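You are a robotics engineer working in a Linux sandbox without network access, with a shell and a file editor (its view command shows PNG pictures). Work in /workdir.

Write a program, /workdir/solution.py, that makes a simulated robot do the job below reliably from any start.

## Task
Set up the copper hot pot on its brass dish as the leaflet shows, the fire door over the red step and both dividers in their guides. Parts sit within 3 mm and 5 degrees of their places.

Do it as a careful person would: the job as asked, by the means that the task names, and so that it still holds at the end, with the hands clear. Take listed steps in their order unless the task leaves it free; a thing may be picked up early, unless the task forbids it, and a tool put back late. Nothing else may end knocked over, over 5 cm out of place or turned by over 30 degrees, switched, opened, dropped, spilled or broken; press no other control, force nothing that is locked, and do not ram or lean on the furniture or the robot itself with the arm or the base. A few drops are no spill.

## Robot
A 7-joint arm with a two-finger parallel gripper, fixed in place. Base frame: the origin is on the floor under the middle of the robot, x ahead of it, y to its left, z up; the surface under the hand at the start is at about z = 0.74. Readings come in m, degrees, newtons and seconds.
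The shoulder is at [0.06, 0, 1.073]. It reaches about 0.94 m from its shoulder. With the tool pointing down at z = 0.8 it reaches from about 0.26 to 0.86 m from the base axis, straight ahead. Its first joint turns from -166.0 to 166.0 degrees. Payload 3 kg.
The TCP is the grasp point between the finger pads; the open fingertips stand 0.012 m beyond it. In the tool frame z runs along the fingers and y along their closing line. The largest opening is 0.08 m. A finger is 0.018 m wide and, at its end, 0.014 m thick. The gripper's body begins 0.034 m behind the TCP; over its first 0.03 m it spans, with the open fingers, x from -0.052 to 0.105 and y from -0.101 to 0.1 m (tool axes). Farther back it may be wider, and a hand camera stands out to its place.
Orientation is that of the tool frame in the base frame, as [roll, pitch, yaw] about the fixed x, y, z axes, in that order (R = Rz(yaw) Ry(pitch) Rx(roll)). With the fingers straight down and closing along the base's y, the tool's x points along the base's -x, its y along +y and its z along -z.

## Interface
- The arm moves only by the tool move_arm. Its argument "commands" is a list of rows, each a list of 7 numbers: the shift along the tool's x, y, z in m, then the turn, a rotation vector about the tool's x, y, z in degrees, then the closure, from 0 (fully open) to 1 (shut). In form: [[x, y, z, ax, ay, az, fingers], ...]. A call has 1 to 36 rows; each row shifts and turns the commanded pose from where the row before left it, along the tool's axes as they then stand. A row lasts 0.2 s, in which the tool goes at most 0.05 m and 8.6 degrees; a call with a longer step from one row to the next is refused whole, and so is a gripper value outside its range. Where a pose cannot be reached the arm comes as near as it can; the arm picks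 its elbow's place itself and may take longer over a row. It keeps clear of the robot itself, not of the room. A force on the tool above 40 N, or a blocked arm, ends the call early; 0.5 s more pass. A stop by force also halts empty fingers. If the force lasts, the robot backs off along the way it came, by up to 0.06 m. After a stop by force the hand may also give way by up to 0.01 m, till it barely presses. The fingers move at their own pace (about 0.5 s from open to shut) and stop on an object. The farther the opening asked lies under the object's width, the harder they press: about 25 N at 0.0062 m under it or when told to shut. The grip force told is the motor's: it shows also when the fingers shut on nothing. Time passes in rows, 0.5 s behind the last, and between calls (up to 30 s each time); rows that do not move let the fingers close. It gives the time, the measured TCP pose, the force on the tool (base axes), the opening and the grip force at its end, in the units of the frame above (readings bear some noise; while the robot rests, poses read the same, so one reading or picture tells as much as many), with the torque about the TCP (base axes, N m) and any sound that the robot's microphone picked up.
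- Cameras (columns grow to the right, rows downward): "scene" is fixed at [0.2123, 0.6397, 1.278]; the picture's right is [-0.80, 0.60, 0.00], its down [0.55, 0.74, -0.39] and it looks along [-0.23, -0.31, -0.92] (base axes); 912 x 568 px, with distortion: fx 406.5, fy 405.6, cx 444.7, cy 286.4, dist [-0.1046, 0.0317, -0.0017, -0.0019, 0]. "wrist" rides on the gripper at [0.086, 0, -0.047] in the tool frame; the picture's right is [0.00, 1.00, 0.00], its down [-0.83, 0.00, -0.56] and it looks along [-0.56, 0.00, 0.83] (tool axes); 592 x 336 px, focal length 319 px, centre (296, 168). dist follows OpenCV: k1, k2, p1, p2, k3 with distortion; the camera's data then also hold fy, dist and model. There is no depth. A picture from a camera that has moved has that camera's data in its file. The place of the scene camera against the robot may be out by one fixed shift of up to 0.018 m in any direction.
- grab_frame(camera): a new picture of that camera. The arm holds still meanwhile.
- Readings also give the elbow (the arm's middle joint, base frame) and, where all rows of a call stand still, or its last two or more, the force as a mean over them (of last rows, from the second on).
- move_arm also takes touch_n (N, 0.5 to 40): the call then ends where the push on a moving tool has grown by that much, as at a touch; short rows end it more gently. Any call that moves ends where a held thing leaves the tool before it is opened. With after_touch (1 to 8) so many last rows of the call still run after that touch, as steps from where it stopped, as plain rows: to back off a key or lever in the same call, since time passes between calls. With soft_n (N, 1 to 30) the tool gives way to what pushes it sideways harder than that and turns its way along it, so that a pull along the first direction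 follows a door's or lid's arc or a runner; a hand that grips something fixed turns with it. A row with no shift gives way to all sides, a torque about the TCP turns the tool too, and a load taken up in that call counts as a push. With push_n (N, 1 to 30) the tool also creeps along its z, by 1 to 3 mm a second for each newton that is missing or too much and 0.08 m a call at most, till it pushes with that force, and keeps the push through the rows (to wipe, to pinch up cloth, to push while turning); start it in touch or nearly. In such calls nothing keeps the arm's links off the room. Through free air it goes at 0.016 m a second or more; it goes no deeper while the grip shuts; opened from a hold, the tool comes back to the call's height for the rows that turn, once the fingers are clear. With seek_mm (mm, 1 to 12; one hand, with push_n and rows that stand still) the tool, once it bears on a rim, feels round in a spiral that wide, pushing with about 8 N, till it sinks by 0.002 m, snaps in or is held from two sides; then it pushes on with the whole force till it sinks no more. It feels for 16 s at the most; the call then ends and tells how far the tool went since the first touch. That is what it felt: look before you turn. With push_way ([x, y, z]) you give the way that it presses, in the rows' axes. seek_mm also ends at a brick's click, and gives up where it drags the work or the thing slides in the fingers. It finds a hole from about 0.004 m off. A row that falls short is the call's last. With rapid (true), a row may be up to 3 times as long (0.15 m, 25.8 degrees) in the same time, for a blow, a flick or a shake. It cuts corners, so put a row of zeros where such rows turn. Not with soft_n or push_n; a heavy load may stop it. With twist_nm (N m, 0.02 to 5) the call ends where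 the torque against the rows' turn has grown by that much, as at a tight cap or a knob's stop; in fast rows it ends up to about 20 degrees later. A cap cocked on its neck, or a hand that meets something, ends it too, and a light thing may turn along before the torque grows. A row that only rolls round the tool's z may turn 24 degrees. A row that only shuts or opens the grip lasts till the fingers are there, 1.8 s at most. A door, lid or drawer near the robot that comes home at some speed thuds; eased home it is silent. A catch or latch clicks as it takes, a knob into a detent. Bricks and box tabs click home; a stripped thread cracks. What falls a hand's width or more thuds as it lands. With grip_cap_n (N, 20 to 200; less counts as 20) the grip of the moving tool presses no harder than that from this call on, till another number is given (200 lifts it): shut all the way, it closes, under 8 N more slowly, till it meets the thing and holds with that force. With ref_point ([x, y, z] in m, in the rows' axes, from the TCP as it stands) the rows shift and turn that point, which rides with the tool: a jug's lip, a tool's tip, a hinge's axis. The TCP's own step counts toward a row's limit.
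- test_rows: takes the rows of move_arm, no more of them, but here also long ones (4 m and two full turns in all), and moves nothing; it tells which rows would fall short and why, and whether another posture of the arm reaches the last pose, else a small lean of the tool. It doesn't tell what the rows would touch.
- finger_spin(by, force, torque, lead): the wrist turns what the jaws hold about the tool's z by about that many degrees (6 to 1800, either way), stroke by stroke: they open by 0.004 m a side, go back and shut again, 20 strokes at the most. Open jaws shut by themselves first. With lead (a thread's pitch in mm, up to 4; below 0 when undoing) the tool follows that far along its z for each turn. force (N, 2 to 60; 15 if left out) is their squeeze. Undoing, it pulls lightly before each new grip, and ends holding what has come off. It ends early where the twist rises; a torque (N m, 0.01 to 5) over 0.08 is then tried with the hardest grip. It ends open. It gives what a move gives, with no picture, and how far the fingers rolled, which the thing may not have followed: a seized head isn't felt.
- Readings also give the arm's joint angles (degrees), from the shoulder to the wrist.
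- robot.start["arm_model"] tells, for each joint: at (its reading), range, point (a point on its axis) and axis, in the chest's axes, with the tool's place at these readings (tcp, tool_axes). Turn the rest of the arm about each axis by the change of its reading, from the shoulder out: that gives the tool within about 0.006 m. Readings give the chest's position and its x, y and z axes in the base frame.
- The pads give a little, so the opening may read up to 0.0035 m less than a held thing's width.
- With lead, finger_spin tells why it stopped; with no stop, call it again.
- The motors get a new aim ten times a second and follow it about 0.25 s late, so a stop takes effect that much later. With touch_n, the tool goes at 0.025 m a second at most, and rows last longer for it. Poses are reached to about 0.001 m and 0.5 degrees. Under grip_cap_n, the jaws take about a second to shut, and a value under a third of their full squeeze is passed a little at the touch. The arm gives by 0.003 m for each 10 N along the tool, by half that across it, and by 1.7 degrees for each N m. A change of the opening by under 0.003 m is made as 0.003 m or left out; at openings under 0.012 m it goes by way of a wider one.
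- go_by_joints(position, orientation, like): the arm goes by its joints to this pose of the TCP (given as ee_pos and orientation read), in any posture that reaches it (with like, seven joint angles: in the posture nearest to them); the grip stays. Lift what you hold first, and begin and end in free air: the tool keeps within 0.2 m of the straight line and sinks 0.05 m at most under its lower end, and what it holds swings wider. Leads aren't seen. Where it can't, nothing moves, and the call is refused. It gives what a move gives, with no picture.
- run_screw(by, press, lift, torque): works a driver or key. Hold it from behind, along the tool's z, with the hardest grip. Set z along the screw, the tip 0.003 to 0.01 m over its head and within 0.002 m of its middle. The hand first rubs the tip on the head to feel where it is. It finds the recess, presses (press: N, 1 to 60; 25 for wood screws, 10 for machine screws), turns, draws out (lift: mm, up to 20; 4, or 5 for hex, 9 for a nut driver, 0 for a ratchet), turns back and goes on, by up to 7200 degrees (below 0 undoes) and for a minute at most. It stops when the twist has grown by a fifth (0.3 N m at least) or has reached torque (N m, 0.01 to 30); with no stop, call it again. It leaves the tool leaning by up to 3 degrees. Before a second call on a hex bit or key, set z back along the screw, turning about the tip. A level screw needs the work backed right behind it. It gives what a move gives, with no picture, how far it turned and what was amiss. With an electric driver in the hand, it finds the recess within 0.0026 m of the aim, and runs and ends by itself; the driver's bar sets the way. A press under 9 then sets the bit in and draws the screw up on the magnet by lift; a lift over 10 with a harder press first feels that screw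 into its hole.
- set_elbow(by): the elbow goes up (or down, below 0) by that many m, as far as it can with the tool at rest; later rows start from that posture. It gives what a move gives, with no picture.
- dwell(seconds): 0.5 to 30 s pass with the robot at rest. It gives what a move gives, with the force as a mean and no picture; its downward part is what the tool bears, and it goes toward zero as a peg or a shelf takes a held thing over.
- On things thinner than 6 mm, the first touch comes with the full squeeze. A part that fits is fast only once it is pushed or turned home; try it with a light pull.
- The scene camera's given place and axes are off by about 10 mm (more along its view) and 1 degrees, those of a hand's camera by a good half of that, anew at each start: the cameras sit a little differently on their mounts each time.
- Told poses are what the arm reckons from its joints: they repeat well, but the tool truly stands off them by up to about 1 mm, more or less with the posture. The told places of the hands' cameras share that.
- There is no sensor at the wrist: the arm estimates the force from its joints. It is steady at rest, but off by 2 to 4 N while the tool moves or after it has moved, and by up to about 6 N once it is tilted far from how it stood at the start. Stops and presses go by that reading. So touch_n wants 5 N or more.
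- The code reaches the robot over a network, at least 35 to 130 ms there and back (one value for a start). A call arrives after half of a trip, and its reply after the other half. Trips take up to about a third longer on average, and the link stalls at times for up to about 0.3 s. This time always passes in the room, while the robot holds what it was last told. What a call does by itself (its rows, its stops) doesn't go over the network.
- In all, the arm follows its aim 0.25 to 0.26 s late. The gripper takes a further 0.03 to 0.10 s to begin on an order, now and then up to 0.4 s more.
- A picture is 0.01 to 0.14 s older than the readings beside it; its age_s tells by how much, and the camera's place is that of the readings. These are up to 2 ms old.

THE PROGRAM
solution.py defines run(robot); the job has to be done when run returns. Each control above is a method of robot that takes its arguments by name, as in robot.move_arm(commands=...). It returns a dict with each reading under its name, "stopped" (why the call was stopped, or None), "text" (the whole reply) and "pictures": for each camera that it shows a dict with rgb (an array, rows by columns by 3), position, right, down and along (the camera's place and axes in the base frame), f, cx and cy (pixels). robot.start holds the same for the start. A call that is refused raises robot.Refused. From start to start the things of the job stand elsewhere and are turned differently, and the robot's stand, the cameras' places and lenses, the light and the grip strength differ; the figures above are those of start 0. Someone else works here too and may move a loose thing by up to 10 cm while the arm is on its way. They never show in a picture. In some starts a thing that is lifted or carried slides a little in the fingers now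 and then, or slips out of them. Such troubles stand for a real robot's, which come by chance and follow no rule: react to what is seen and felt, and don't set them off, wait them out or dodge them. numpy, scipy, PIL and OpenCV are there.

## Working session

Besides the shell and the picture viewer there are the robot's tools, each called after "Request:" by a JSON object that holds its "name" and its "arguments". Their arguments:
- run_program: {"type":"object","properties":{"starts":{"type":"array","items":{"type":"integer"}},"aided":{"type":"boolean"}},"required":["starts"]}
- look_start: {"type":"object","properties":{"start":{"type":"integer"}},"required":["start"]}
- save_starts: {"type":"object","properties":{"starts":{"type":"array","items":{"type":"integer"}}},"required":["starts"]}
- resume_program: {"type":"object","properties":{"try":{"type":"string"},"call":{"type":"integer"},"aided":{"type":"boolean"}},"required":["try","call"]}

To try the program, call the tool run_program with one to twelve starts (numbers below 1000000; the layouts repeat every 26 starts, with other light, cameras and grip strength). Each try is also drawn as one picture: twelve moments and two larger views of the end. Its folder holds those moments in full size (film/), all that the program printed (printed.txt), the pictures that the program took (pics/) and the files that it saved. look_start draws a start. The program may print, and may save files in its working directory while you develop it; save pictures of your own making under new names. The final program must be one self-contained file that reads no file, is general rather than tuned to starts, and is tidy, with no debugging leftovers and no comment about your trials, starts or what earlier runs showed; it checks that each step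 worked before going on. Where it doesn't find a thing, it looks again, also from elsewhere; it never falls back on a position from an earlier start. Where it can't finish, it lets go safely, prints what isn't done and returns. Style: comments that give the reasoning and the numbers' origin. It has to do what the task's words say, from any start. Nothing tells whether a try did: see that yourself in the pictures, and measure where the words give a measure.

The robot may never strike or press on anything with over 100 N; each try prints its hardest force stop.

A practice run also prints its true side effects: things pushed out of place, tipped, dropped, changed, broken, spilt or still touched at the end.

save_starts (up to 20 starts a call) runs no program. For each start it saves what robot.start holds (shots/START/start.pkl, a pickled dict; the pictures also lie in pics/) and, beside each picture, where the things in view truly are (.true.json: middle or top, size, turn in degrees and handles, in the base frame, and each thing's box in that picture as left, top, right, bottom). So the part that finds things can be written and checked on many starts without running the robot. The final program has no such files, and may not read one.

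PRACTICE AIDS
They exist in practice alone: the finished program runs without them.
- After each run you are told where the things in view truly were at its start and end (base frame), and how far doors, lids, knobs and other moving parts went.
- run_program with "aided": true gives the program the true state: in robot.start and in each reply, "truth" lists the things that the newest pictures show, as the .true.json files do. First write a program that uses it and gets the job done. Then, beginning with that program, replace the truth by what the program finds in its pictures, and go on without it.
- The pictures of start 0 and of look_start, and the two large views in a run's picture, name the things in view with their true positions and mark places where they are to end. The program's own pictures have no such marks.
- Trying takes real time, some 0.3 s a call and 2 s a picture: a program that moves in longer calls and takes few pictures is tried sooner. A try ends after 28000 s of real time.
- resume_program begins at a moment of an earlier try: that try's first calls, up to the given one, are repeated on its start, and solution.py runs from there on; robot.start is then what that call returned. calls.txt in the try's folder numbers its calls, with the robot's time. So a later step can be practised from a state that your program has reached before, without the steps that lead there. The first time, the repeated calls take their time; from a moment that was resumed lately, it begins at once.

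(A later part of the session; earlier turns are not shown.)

View /tmp/m0.png

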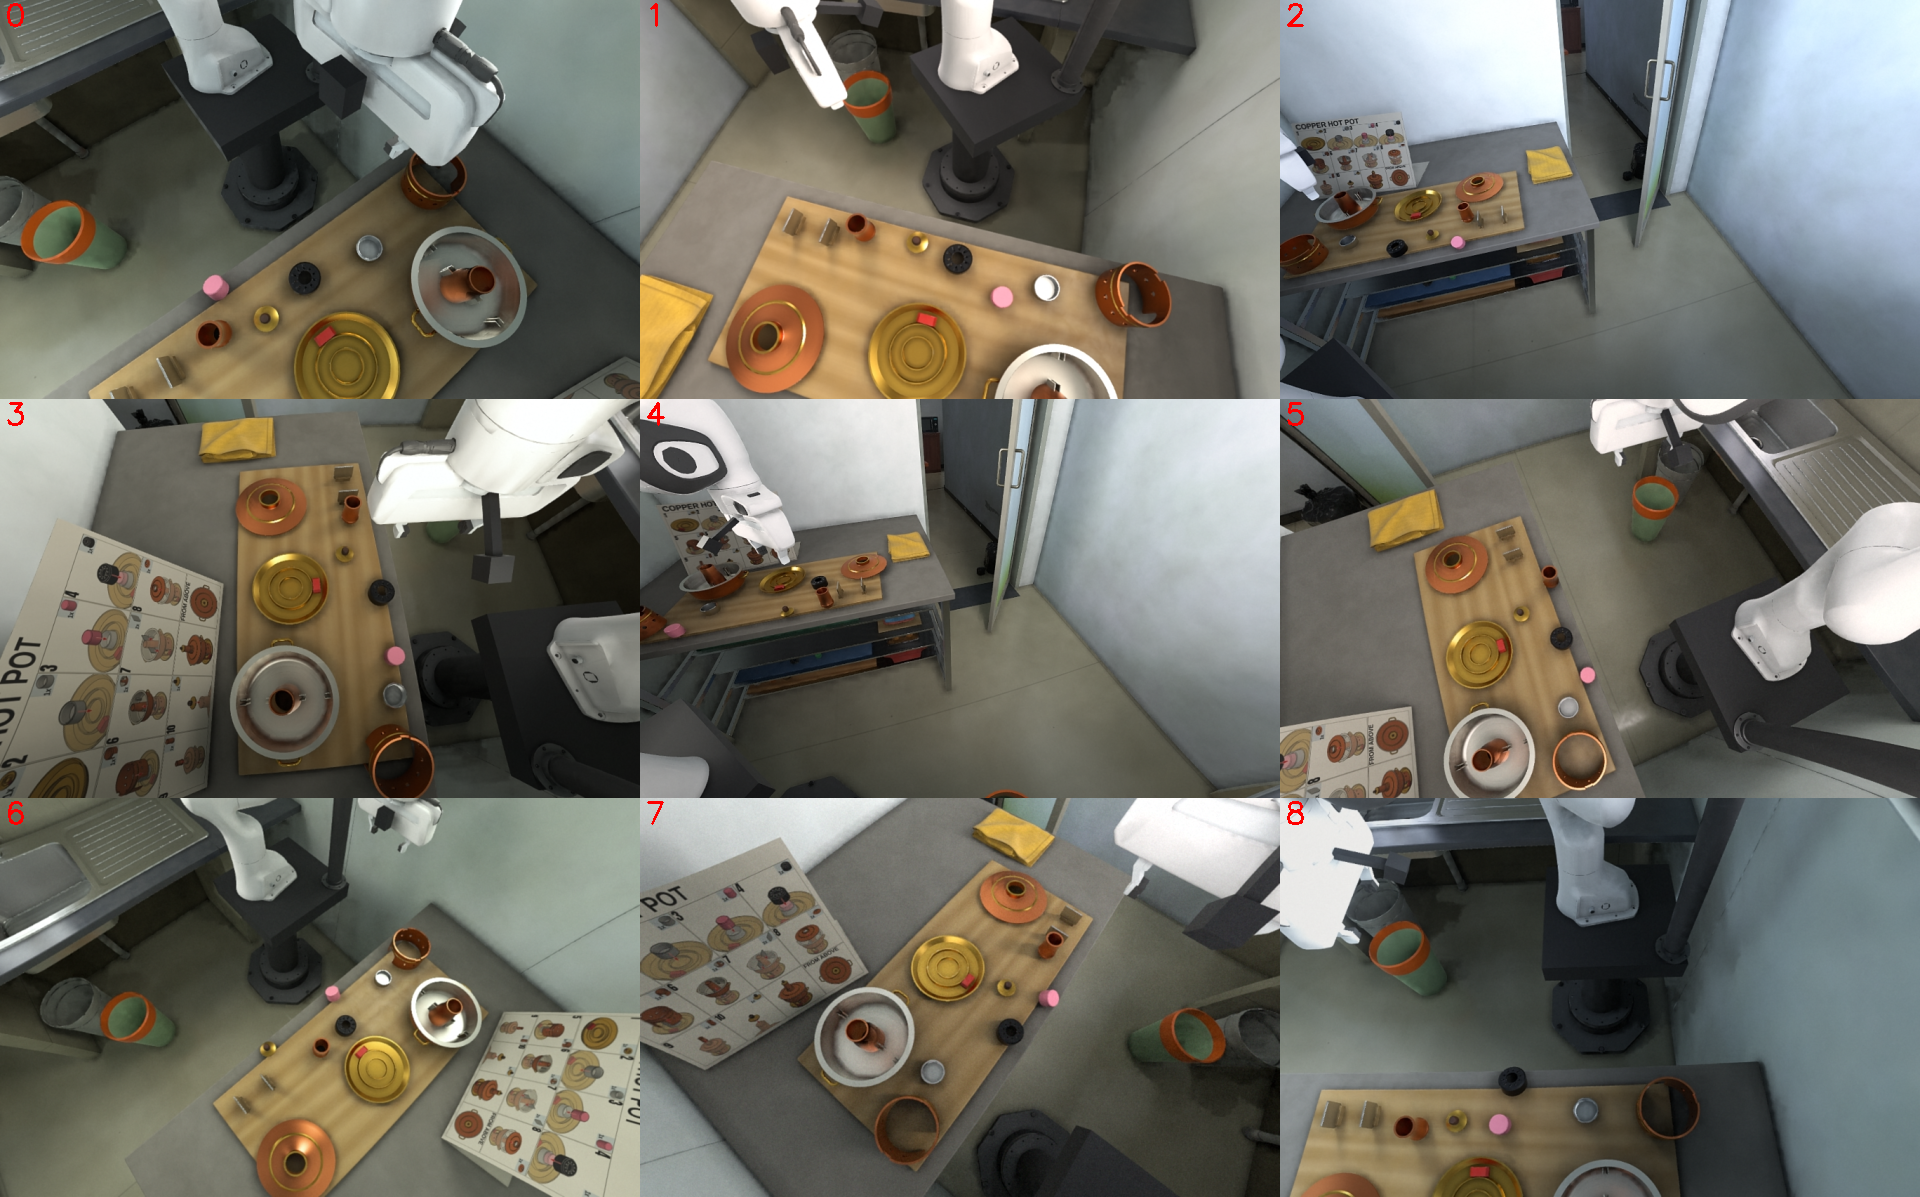

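View /tmp/m1.png

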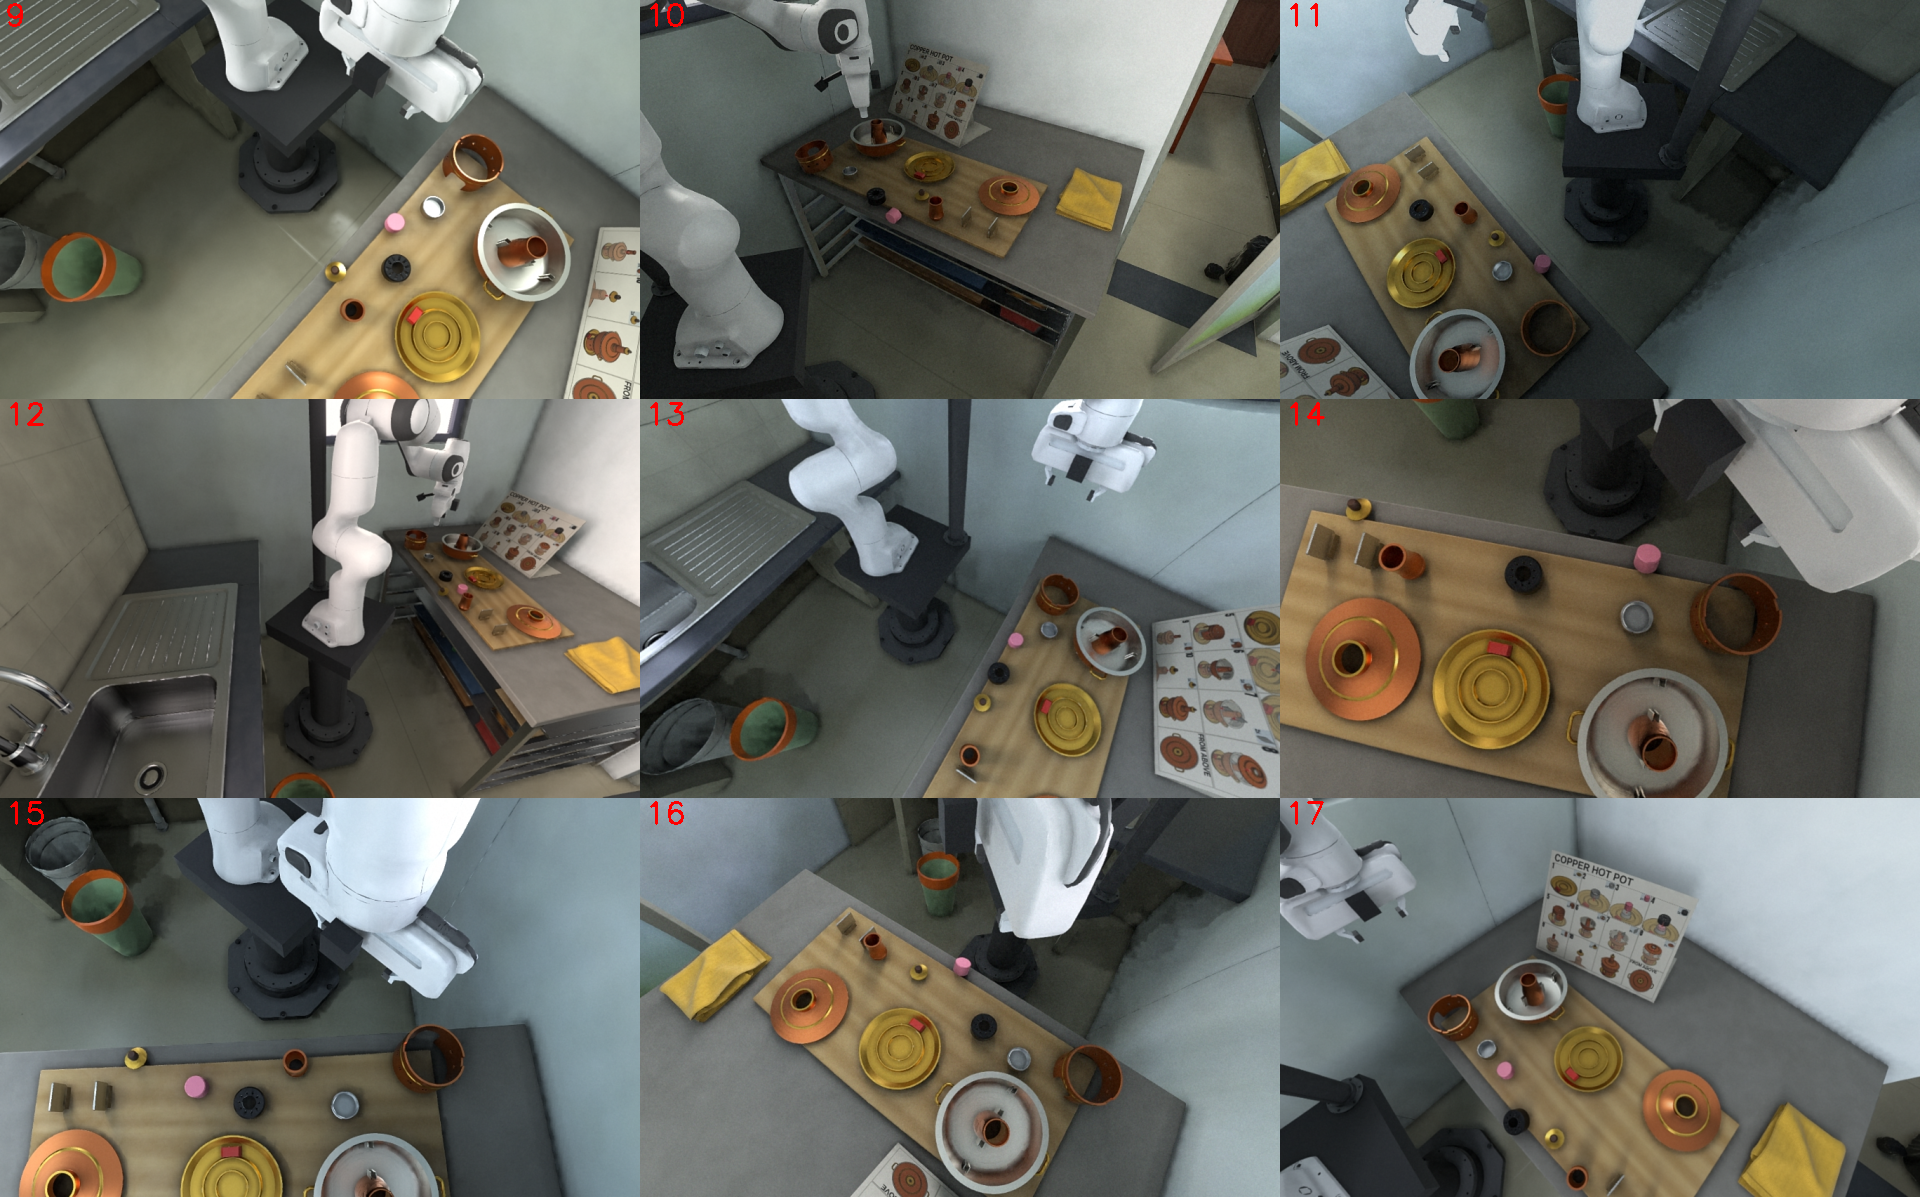

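View /tmp/m2.png

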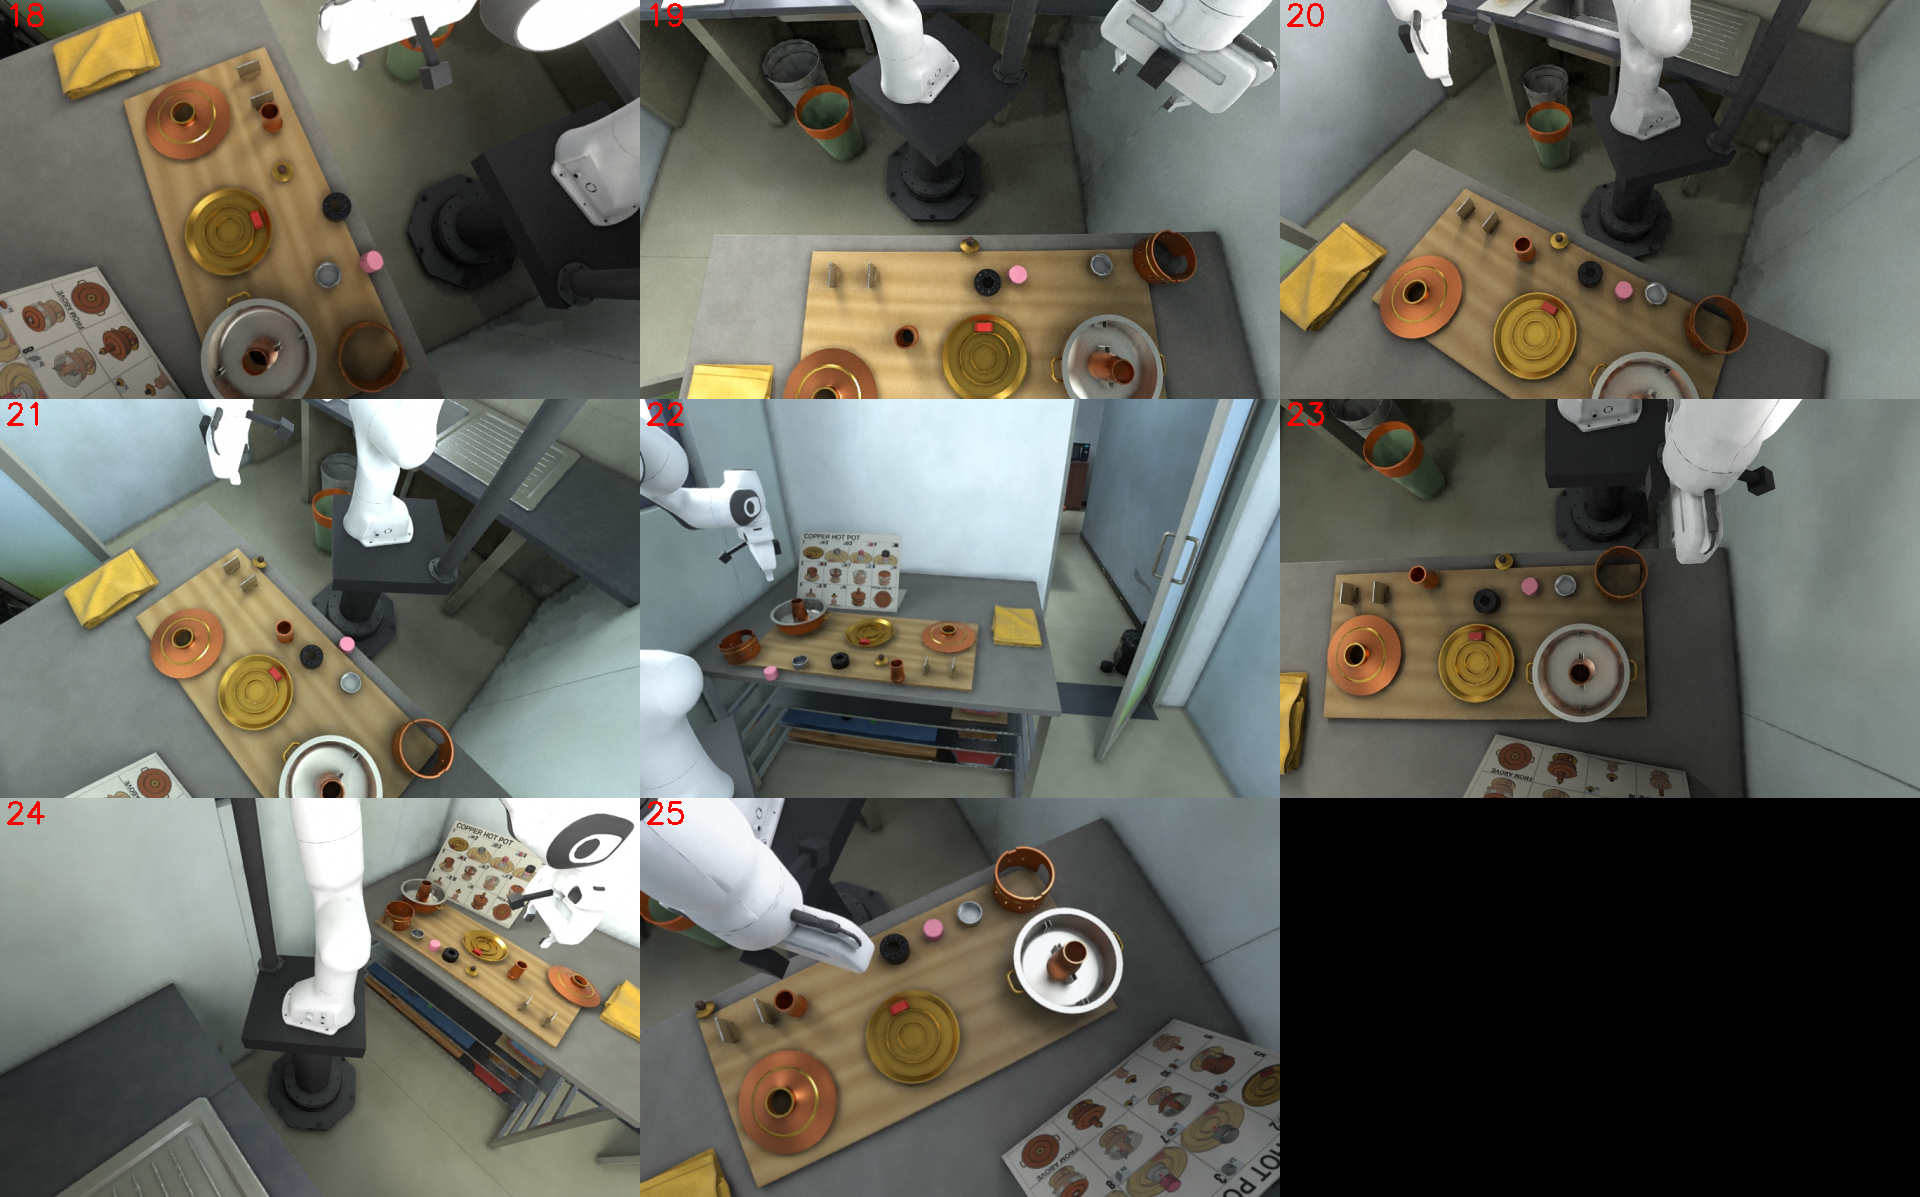

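```bash
cd /workdir && python3 - <<'E'
import json,pickle,numpy as np
for s in range(26):
    th={}
    for c in ('scene','wrist'):
        for t in json.load(open(f'shots/{s}/pics/000_{c}.true.json'))['things']:
            th[(t['name'],tuple(t['centre']))]=t
    d=[t for t in th.values() if 'divider' in t['name']]
    print(s,'div yaw',[t['yaw'] for t in d],'pot',[(t['yaw'],t['tilt']) for t in th.values() if 'pot' in t['name']],[(t['name'],t['tilt']) for t in th.values() if t['tilt']], [t for t in th.values() if t['name']=='leaflet'])
E
```

```text
0 div yaw [0.0, 0.0] pot [(0.0, 0)] [('fuel block', 22)] []
1 div yaw [-45.0, -45.0] pot [(-45.0, 0)] [('fire stand', 10)] []
2 div yaw [-45.0, -45.0] pot [(-45.0, 0)] [('fuel block', 28)] []
3 div yaw [0.0, 0.0] pot [(0.0, 0)] [('fire stand', 11)] []
4 div yaw [-45.0, -45.0] pot [(-45.0, 0)] [('fire stand', 10)] []
5 div yaw [0.0, 0.0] pot [(0.0, 0)] [('flue pipe', 3)] []
6 div yaw [0.0, 0.0] pot [(0.0, 0)] [('fuel block', 29), ('damper cap', 11)] []
7 div yaw [0.0, 0.0] pot [(0.0, 0)] [('fuel block', 29)] []
8 div yaw [0.0, 0.0] pot [(0.0, 0)] [('burner ring', 19)] []
9 div yaw [0.0, 0.0] pot [(0.0, 0)] [('damper cap', 11)] []
10 div yaw [-45.0, -45.0] pot [(-45.0, 0)] [('fuel block', 90), ('fire stand', 12)] []
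11 div yaw [-45.0, -45.0] pot [(-45.0, 0)] [('fuel block', 25)] []
12 div yaw [-45.0, -45.0] pot [(-45.0, 0)] [('damper cap', 36)] []
13 div yaw [0.0, 0.0] pot [(0.0, 0)] [] []
14 div yaw [-45.0, -45.0] pot [(-45.0, 0)] [('fuel block', 23), ('damper cap', 11)] []
15 div yaw [-45.0, -45.0] pot [(-45.0, 0)] [('fire stand', 10), ('damper cap', 11)] []
16 div yaw [-45.0, -45.0] pot [(-45.0, 0)] [('fuel block', 23)] []
17 div yaw [0.0, 0.0] pot [(0.0, 0)] [('burner ring', 23)] []
18 div yaw [0.0, 0.0] pot [(0.0, 0)] [('fuel block', 29)] []
19 div yaw [-45.0, -45.0] pot [(-45.0, 0)] [('fire stand', 8), ('damper cap', 32)] []
20 div yaw [-45.0, -45.0] pot [(-52.0, 0)] [] []
21 div yaw [-45.0, -45.0] pot [(141.0, 0)] [('damper cap', 30)] []
22 div yaw [-45.0, -45.0] pot [(-41.0, 0), (-43.0, 0)] [('fire stand', 10)] []
23 div yaw [0.0, 0.0] pot [(0.0, 0)] [('damper cap', 10)] []
24 div yaw [-45.0, -45.0] pot [(-51.0, 0)] [('ring lid', 6)] []
25 div yaw [-45.0, -45.0] pot [(130.0, 0)] [('damper cap', 31)] []
```

```bash
cd /workdir && grep -ho '{"name": "[^"]*leaflet[^}]*}' shots/*/pics/*.true.json; mkdir -p dev && cat > dev/base.py <<'E'
import numpy as np, json, pickle
from scipy.spatial.transform import Rotation as Rot

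CAM_P=np.array([0.086,0,-0.047]); CAM_A=np.array([-0.5628,0,0.8266]); CAM_R=np.array([0,1.,0]); CAM_D=np.cross(CAM_A,CAM_R)
CAM_M=np.column_stack([CAM_R,CAM_D,CAM_A])
def pose(r):
    return np.array(r['ee_pos'],float), Rot.from_euler('xyz',r['orientation'],degrees=True).as_matrix()
def down(h):
    """tool down, camera looks toward heading h (deg)"""
    a=np.radians(h); x=-np.array([np.cos(a),np.sin(a),0]); z=np.array([0,0,-1.])
    return np.column_stack([x,np.cross(z,x),z])
def cam_pose(target,h,pitch,dist):
    """camera looks at target from heading h, pitch below horizontal"""
    a=np.radians(h);p=np.radians(pitch)
    al=np.array([np.cos(a)*np.cos(p),np.sin(a)*np.cos(p),-np.sin(p)])
    ri=np.array([np.sin(a),-np.cos(a),0]); dn=np.cross(al,ri)
    C=np.column_stack([ri,dn,al])
    R=C@CAM_M.T
    return np.array(target)-dist*al-R@CAM_P,R
class Arm:
    def __init__(s,robot):
        s.r=robot; s.last=robot.start; s.p,s.R=pose(robot.start); s.g=0.0
    def rows(s,p,R,step=0.04,turn=7.5):
        rv=Rot.from_matrix(s.R.T@R).as_rotvec()
        n=int(max(1,np.ceil(np.linalg.norm(p-s.p)/step),np.ceil(np.degrees(np.linalg.norm(rv))/turn)))
        out=[];Rc=s.R
        for i in range(n):
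            out.append(list(Rc.T@(p-s.p)/n)+list(np.degrees(rv/n))+[s.g])
            Rc=Rc@Rot.from_rotvec(rv/n).as_matrix()
        return out
    def go(s,p,R=None,step=0.04,**k):
        R=s.R if R is None else R; p=np.array(p,float)
        rows=s.rows(p,R,step)
        for i in range(0,len(rows),36):
            s.last=s.r.move_arm(commands=[[float(v) for v in r] for r in rows[i:i+36]],**k)
            if s.last['stopped']: print('STOP',s.last['stopped']); break
        pm,Rm=pose(s.last)
        e=np.linalg.norm(pm-p)
        if s.last['stopped'] or e>0.004: s.p,s.R=pm,Rm; print('err',np.round(pm-p,4))
        else: s.p,s.R=p,R
        return s.last
    def grip(s,g,**k):
        s.g=g
        s.last=s.r.move_arm(commands=[[0,0,0,0,0,0,g]],**k); return s.last
    def pic(s,cam='wrist'):
        return s.r.grab_frame(camera=cam)
E
cat dev/base.py > solution.py; cat >> solution.py <<'E'
def run(robot):
    a=Arm(robot)
    T={t['name']:t for t in robot.start['truth']}
    print(robot.start['truth'])
    r=a.go(a.p+[0,0,0.05]); print(r.keys()); print(r['text']); print(list(r['pictures'].keys()))
    L=np.array(T['hot pot leaflet']['centre']) if 'hot pot leaflet' in T else [t for t in T.values() if 'leaflet' in t['name']][0]['centre']
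    L=np.array(L)
    side=np.array([np.cos(np.radians(-43)),np.sin(np.radians(-43)),0])
    up=np.array([np.cos(np.radians(47))*0.6,np.sin(np.radians(47))*0.6,0.8])
    p,R=cam_pose(L,47,40,0.36); a.go(p,R); f=a.pic(); print(f.keys(), f['text'])
    for du,dv in [(-0.09,0.06),(0.09,0.06),(0.09,-0.05),(-0.09,-0.05)]:
        p,R=cam_pose(L+du*side+dv*up,47,45,0.21); a.go(p,R); a.pic()
E
```

```text
{"name": "hot pot leaflet", "centre": [0.693, 0.628, 0.873], "size": [0.42, 0.193, 0.265], "yaw": -43.0, "tilt": 0, "foot_top_z": [0.74, 1.005], "box": [224, 188, 381, 304]}
{"name": "hot pot leaflet", "centre": [0.693, 0.628, 0.873], "size": [0.42, 0.193, 0.265], "yaw": -43.0, "tilt": 0, "foot_top_z": [0.74, 1.005], "box": [289, 144, 592, 336]}
```

Request:
{"name": "run_program", "arguments": {"starts": [22], "aided": true}}

```text
start 22: the program ran to its end; ended at 11 s after 11 calls; force stops 0; side effects: none; picture: runs/004_start22/film.png
truly, at the start (base frame, m): fuel holder middle [0.375, 0.301, 0.763], turned -74.0 degrees; fuel block middle [0.289, 0.315, 0.754], turned 114.0 degrees; burner ring middle [0.479, 0.235, 0.765], turned -45.0 degrees; fire stand middle [0.234, 0.474, 0.78], turned 149.0 degrees; copper pot middle [0.448, 0.526, 0.803], turned -41.0 degrees; broth divider middle [0.673, 0.048, 0.774], turned -45.0 degrees; broth divider middle [0.73, -0.008, 0.774], turned -45.0 degrees; ring lid middle [0.832, 0.148, 0.77], turned -150.0 degrees; flue pipe middle [0.586, 0.069, 0.783], turned -56.0 degrees; damper cap middle [0.585, 0.166, 0.766], turned 116.0 degrees; bamboo board middle [0.592, 0.292, 0.752], turned -45.0 degrees; brass dish middle [0.624, 0.324, 0.76], turned -45.0 degrees; hot pot leaflet middle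 [0.693, 0.628, 0.873], turned -43.0 degrees
truly, at the end (base frame, m): fuel holder middle [0.375, 0.301, 0.763], turned -74.0 degrees; fuel block middle [0.289, 0.315, 0.754], turned 114.0 degrees; burner ring middle [0.479, 0.235, 0.765], turned -45.0 degrees; fire stand middle [0.234, 0.474, 0.78], turned 149.0 degrees; copper pot middle [0.448, 0.526, 0.803], turned -41.0 degrees; broth divider middle [0.673, 0.048, 0.774], turned -45.0 degrees; broth divider middle [0.73, -0.008, 0.774], turned -45.0 degrees; ring lid middle [0.832, 0.148, 0.77], turned -150.0 degrees; flue pipe middle [0.586, 0.069, 0.783], turned -56.0 degrees; damper cap middle [0.585, 0.166, 0.766], turned 116.0 degrees; hot pot leaflet middle [0.693, 0.628, 0.873], turned -43.0 degrees; brass dish middle [0.624, 0.324, 0.76], turned -45.0 degrees; bamboo board middle [0.592, 0.292, 0.752], turned -45.0 degrees
.754], 'size': [0.037, 0.037, 0.028], 'yaw': 114.0, 'tilt': 0, 'foot_top_z': [0.74, 0.768]}, {'name': 'burner ring', 'centre': [0.479, 0.235, 0.765], 'size': [0.056, 0.056, 0.026], 'yaw': -45.0, 'tilt': 0, 'foot_top_z': [0.752, 0.778]}, {'name': 'fire stand', 'centre': [0.234, 0.474, 0.78], 'size': [0.11, 0.111, 0.062], 'yaw': 149.0, 'tilt': 10, 'foot_top_z': [0.739, 0.82]}, {'name': 'copper pot', 'centre': [0.448, 0.526, 0.803], 'size': [0.23, 0.194, 0.102], 'yaw': -41.0, 'tilt': 0, 'foot_top_z': [0.752, 0.854]}, {'name': 'broth divider', 'centre': [0.673, 0.048, 0.774], 'size': [0.003, 0.05, 0.044], 'yaw': -45.0, 'tilt': 0, 'foot_top_z': [0.752, 0.796]}, {'name': 'broth divider', 'centre': [0.73, -0.008, 0.774], 'size': [0.003, 0.05, 0.044], 'yaw': -45.0, 'tilt': 0, 'foot_top_z': [0.752, 0.796]}, {'name': 'ring lid', 'centre': [0.832, 0.148, 0.77], 'size': [0.184, 0.184, 0.036],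 'yaw': -150.0, 'tilt': 0, 'foot_top_z': [0.752, 0.788]}, {'name': 'flue pipe', 'centre': [0.586, 0.069, 0.783], 'size': [0.043, 0.043, 0.063], 'yaw': -56.0, 'tilt': 0, 'foot_top_z': [0.752, 0.815]}, {'name': 'damper cap', 'centre': [0.585, 0.166, 0.766], 'size': [0.042, 0.042, 0.029], 'yaw': 116.0, 'tilt': 0, 'foot_top_z': [0.752, 0.781]}, {'name': 'bamboo board', 'centre': [0.592, 0.292, 0.752], 'size': [0.74, 0.34, 0.024], 'yaw': -45.0, 'tilt': 0, 'foot_top_z': [0.74, 0.764]}, {'name': 'brass dish', 'centre': [0.624, 0.324, 0.76], 'size': [0.17, 0.17, 0.017], 'yaw': -45.0, 'tilt': 0, 'foot_top_z': [0.752, 0.769]}, {'name': 'hot pot leaflet', 'centre': [0.693, 0.628, 0.873], 'size': [0.42, 0.193, 0.265], 'yaw': -43.0, 'tilt': 0, 'foot_top_z': [0.74, 1.005]}]
dict_keys(['stopped', 'text', 'time', 'ee_pos', 'orientation', 'contact_force', 'ft_torque', 'grip_width', 'grasp_force', 'joint angles', 'elbow', "joints allow a turn about the tool's z of", 'chest position', 'chest axes', 'truth', 'pictures'])
time: 1.0
ee_pos: [0.3657, 0.4238, 1.0814]
orientation: [180.0, 0.0, 180.0]
contact_force: [0.2, 2.6, -0.7]
ft_torque: [-0.23, 0.11, 0.25]
grip_width: 0.08
grasp_force: 0.0
joint angles: [53.6, -4.7, 0.6, 122.5, 0.1, 62.2, 54.2]
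elbow: [0.093, 0.0459, 1.3949]
joints allow a turn about the tool's z of: [60.0, -260.0]
chest position: [0.0002, 0.0001, 1.0732]
chest axes: [[1.0, 0.0, 0.0], [0.0, 1.0, -0.0001], [0.0, 0.0001, 1.0]]
[]
err [-0.0109 -0.0016  0.0048]
dict_keys(['stopped', 'text', 'taken', 'truth', 'pictures']) taken
err [-0.0499 -0.1737  0.0423]
err [ 0.1192 -0.1109  0.0011]
```

```bash
cd /workdir && ls runs/004_start22 runs/004_start22/*/; cat runs/004_start22/calls.txt | cut -c1-300
```

```text
runs/004_start22:
calls.txt
film
film.png
pics
printed.txt
solution.py

runs/004_start22/film/:
00_0s.png
01_0s.png
02_5s.png
03_5s.png
04_5s.png
05_5s.png
06_11s.png
07_11s.png
08_11s.png
09_11s.png
10_11s.png
11_11s.png

runs/004_start22/pics/:
000_scene.json
000_scene.png
000_wrist.json
000_wrist.png
004_wrist.json
004_wrist.png
006_wrist.json
006_wrist.png
008_wrist.json
008_wrist.png
010_wrist.json
010_wrist.png
013_wrist.json
013_wrist.png
1 1.0 s move_arm
2 5.3 s move_arm
3 5.4 s grab_frame
4 6.7 s move_arm
5 6.7 s grab_frame
6 8.3 s move_arm
7 8.4 s grab_frame
8 9.6 s move_arm
9 9.6 s grab_frame
10 11.0 s move_arm
11 11.0 s grab_frame
```

View /workdir/runs/004_start22/film.png

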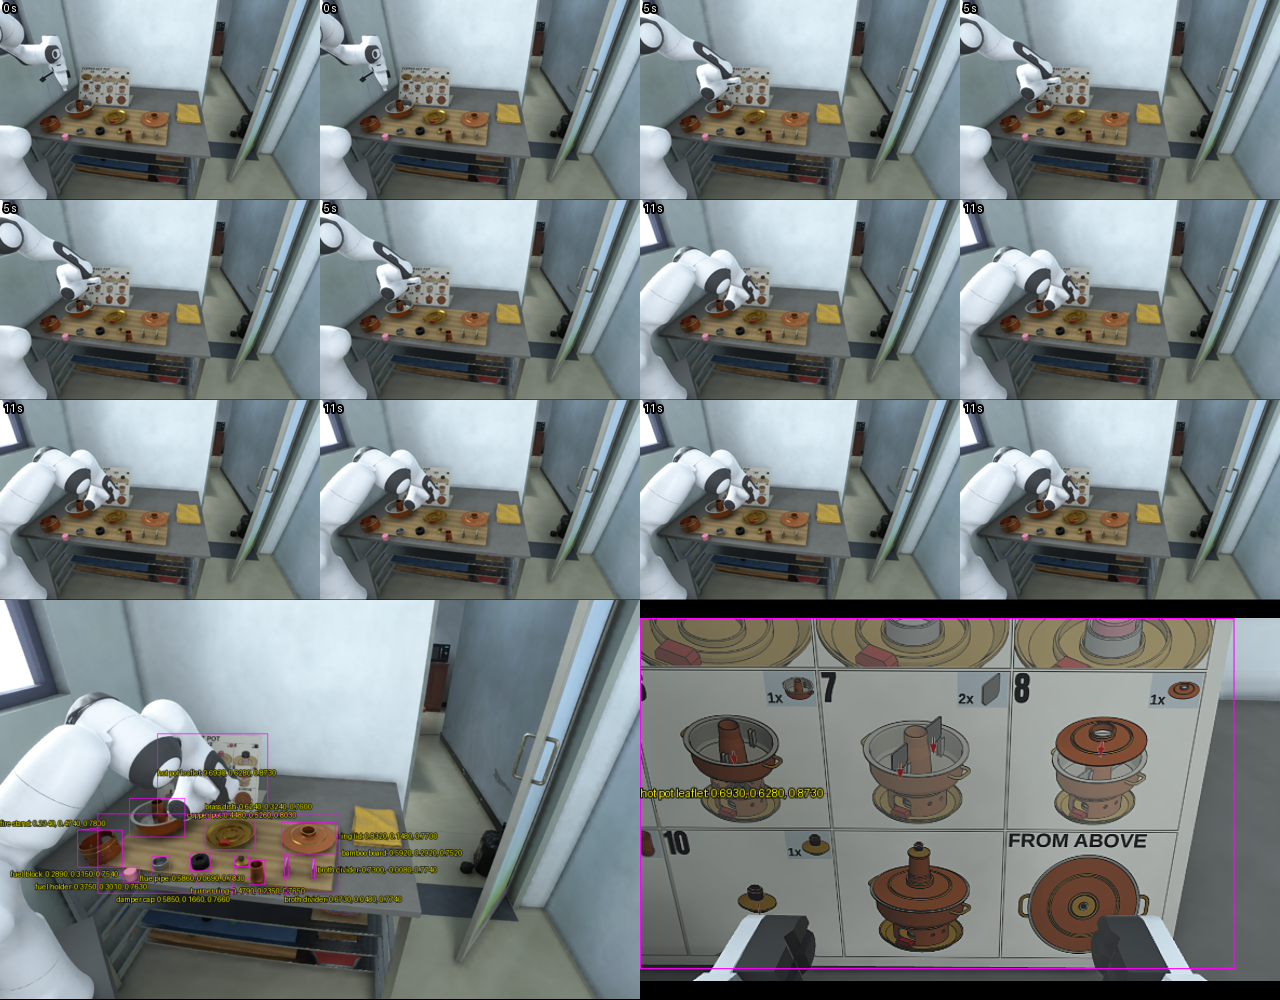

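```bash
cd /workdir && cat > dev/mont.py <<'E'
import sys,cv2,numpy as np
out=sys.argv[1]; cols=int(sys.argv[2]); sc=float(sys.argv[3]); fs=sys.argv[4:]
ims=[]
for f in fs:
    im=cv2.imread(f); im=cv2.resize(im,None,fx=sc,fy=sc,interpolation=cv2.INTER_CUBIC if sc>1 else cv2.INTER_AREA)
    cv2.putText(im,f.split('/')[-1][:-4],(3,14),0,0.5,(0,0,255),1); ims.append(im)
H=max(i.shape[0] for i in ims);W=max(i.shape[1] for i in ims)
ims=[np.pad(i,((0,H-i.shape[0]),(0,W-i.shape[1]),(0,0))) for i in ims]
while len(ims)%cols: ims.append(np.zeros_like(ims[0]))
cv2.imwrite(out,np.vstack([np.hstack(ims[i:i+cols]) for i in range(0,len(ims),cols)]))
E
cd runs/004_start22/pics; python3 /workdir/dev/mont.py /tmp/a.png 2 1.65 004_wrist.png 006_wrist.png 008_wrist.png 010_wrist.png
```

```text
(no output)
```

View /tmp/a.png

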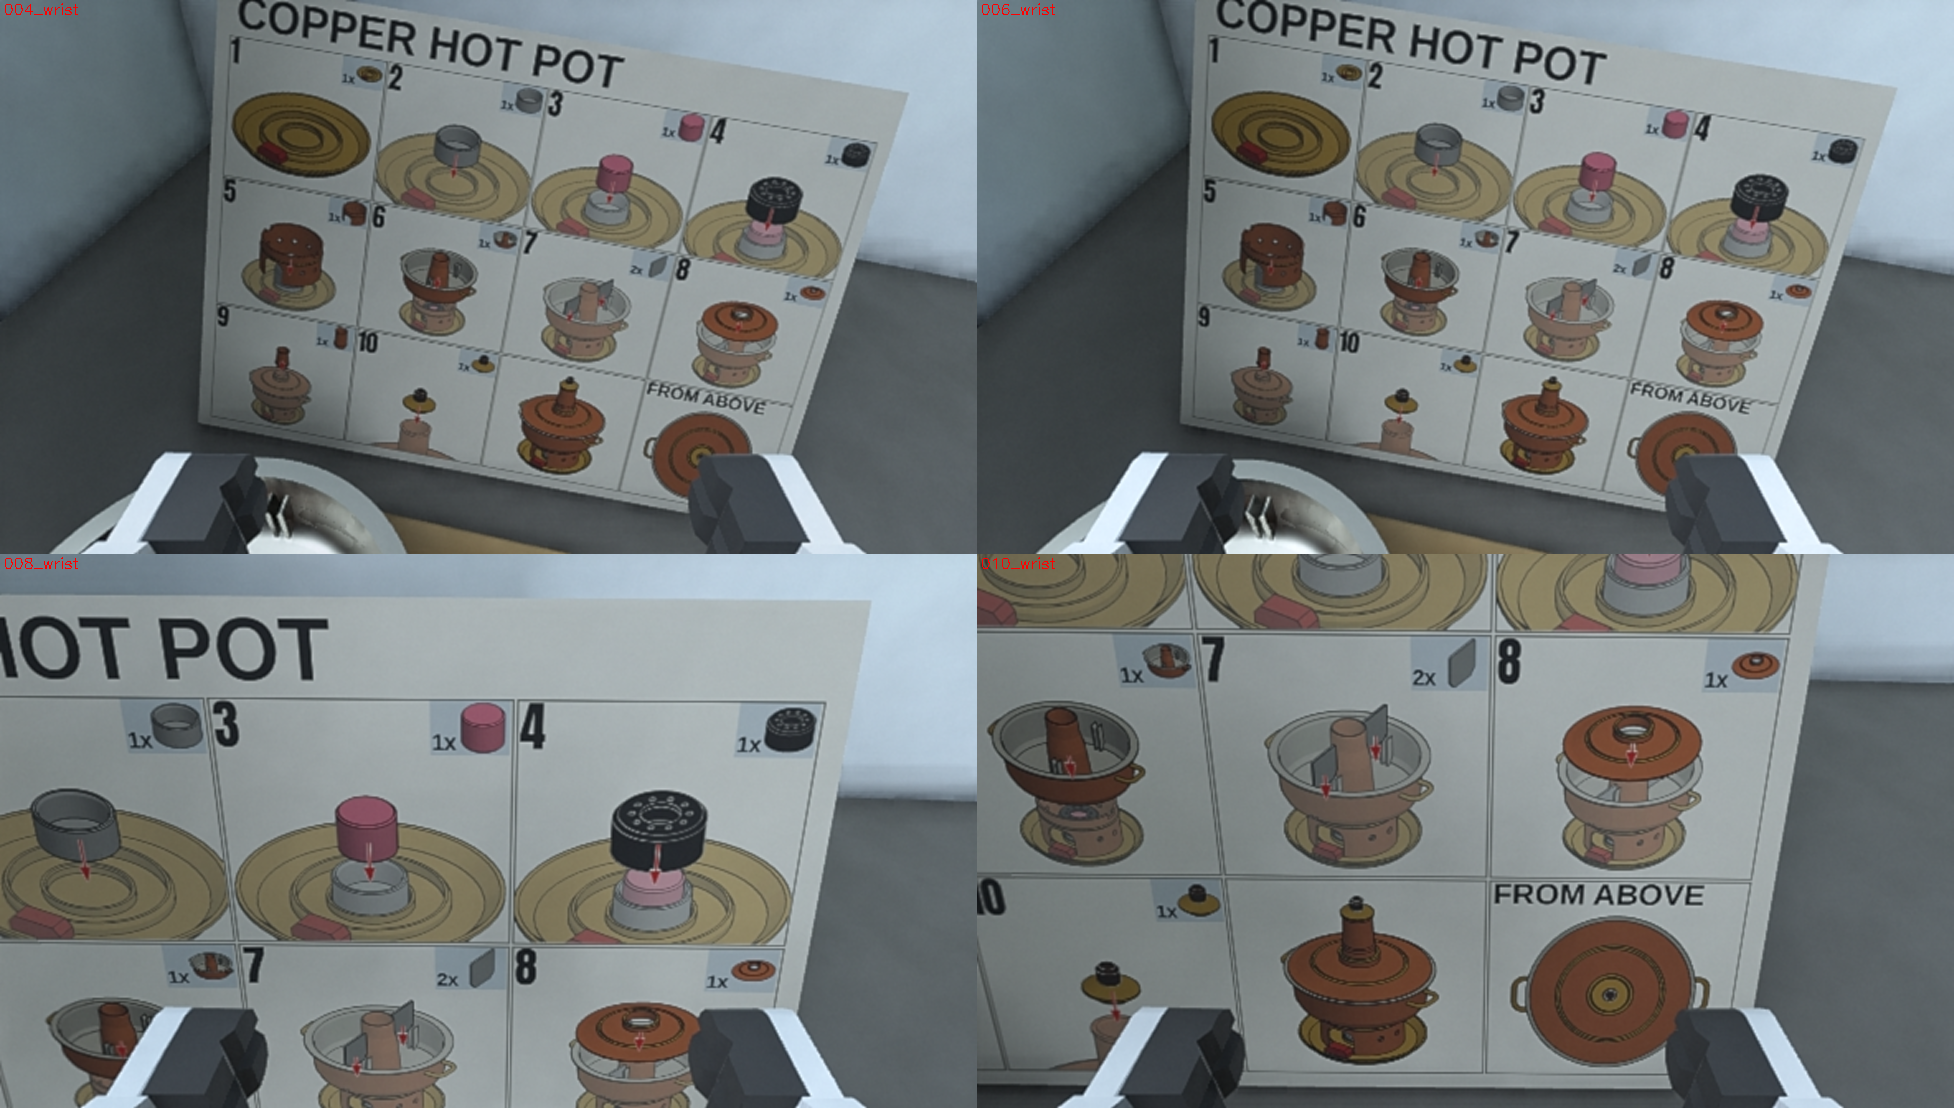

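```bash
cd /workdir && python3 - <<'E'
import pickle
for s in range(0,26,2):
    d=pickle.load(open(f'shots/{s}/start.pkl','rb'))
    w=d['pictures']['wrist'];c=d['pictures']['scene']
    print(s,w['f'],w['cx'],w['cy'],w.get('dist'),w['rgb'].shape,c['f'],c['rgb'].shape,d['arm_model']['range'][6],d['arm_model']['point'][0])
E
cat dev/base.py > solution.py; cat >> solution.py <<'E'
def run(robot):
    a=Arm(robot)
    T={}
    def upd(r):
        for t in r.get('truth',[]):
            T[t['name']]=t
    upd(robot.start)
    log=[]
    def shot(name,c,h,pitch,dist):
        p,R=cam_pose(c,h,pitch,dist)
        a.go(p,R); f=a.pic(); upd(f)
        log.append(dict(name=name,pic=f['pictures']['wrist'],ee=pose(a.last),truth=f['truth']))
        print(len(log)-1,name,h,pitch,dist,a.last['joint angles'])
    a.go(a.p+[0,0,0.05])
    for name in ['brass dish','fuel holder','fuel block','burner ring','fire stand','copper pot','flue pipe','damper cap','broth divider','ring lid']:
        c=np.array(T[name]['centre'])
        h0=np.degrees(np.arctan2(c[1],c[0]-0.06))
        big=name in ('brass dish','copper pot','ring lid')
        d=0.23 if big else 0.19 if name=='fire stand' else 0.16
        p,R=cam_pose(c,h0,56,0.3); a.go([a.p[0],a.p[1],max(a.p[2],0.95)]); a.go(p,R)
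        shot(name,c,h0,56,d)
        shot(name,c,h0,30,d+0.03)
        shot(name,c,h0,56,0.28)
        shot(name,c,h0+90,56,0.28)
        shot(name,c,h0+90,88,d)
        shot(name,c,h0+90,56,0.28)
    pickle.dump(log,open('log.pkl','wb'))
E
```

```text
0 319.0 296.0 168.0 None (336, 592, 3) 406.5 (568, 912, 3) [-209.0, 119.0] [0.06, 0.0, 0.0]
2 319.0 296.0 168.0 None (336, 592, 3) 398.6 (568, 912, 3) [-209.0, 119.0] [0.06, 0.0, 0.0]
4 319.0 296.0 168.0 None (336, 592, 3) 344.9 (568, 912, 3) [-209.0, 119.0] [0.06, 0.0, 0.0]
6 319.0 296.0 168.0 None (336, 592, 3) 362.0 (568, 912, 3) [-209.0, 119.0] [0.06, 0.0, 0.0]
8 319.0 296.0 168.0 None (336, 592, 3) 468.5 (568, 912, 3) [-209.0, 119.0] [0.06, 0.0, 0.0]
10 319.0 296.0 168.0 None (336, 592, 3) 485.6 (568, 912, 3) [-209.0, 119.0] [0.06, 0.0, 0.0]
12 319.0 296.0 168.0 None (336, 592, 3) 400.8 (568, 912, 3) [-209.0, 119.0] [0.06, 0.0, 0.0]
14 319.0 296.0 168.0 None (336, 592, 3) 478.4 (568, 912, 3) [-209.0, 119.0] [0.06, 0.0, 0.0]
16 319.0 296.0 168.0 None (336, 592, 3) 344.9 (568, 912, 3) [-209.0, 119.0] [0.06, 0.0, 0.0]
18 319.0 296.0 168.0 None (336, 592, 3) 497.9 (568, 912, 3) [-209.0, 119.0] [0.06, 0.0, 0.0]
20 319.0 296.0 168.0 None (336, 592, 3) 425.0 (568, 912, 3) [-209.0, 119.0] [0.06, 0.0, 0.0]
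22 319.0 296.0 168.0 None (336, 592, 3) 482.3 (568, 912, 3) [-209.0, 119.0] [0.06, 0.0, 0.0]
24 319.0 296.0 168.0 None (336, 592, 3) 393.8 (568, 912, 3) [-209.0, 119.0] [0.06, 0.0, 0.0]
```

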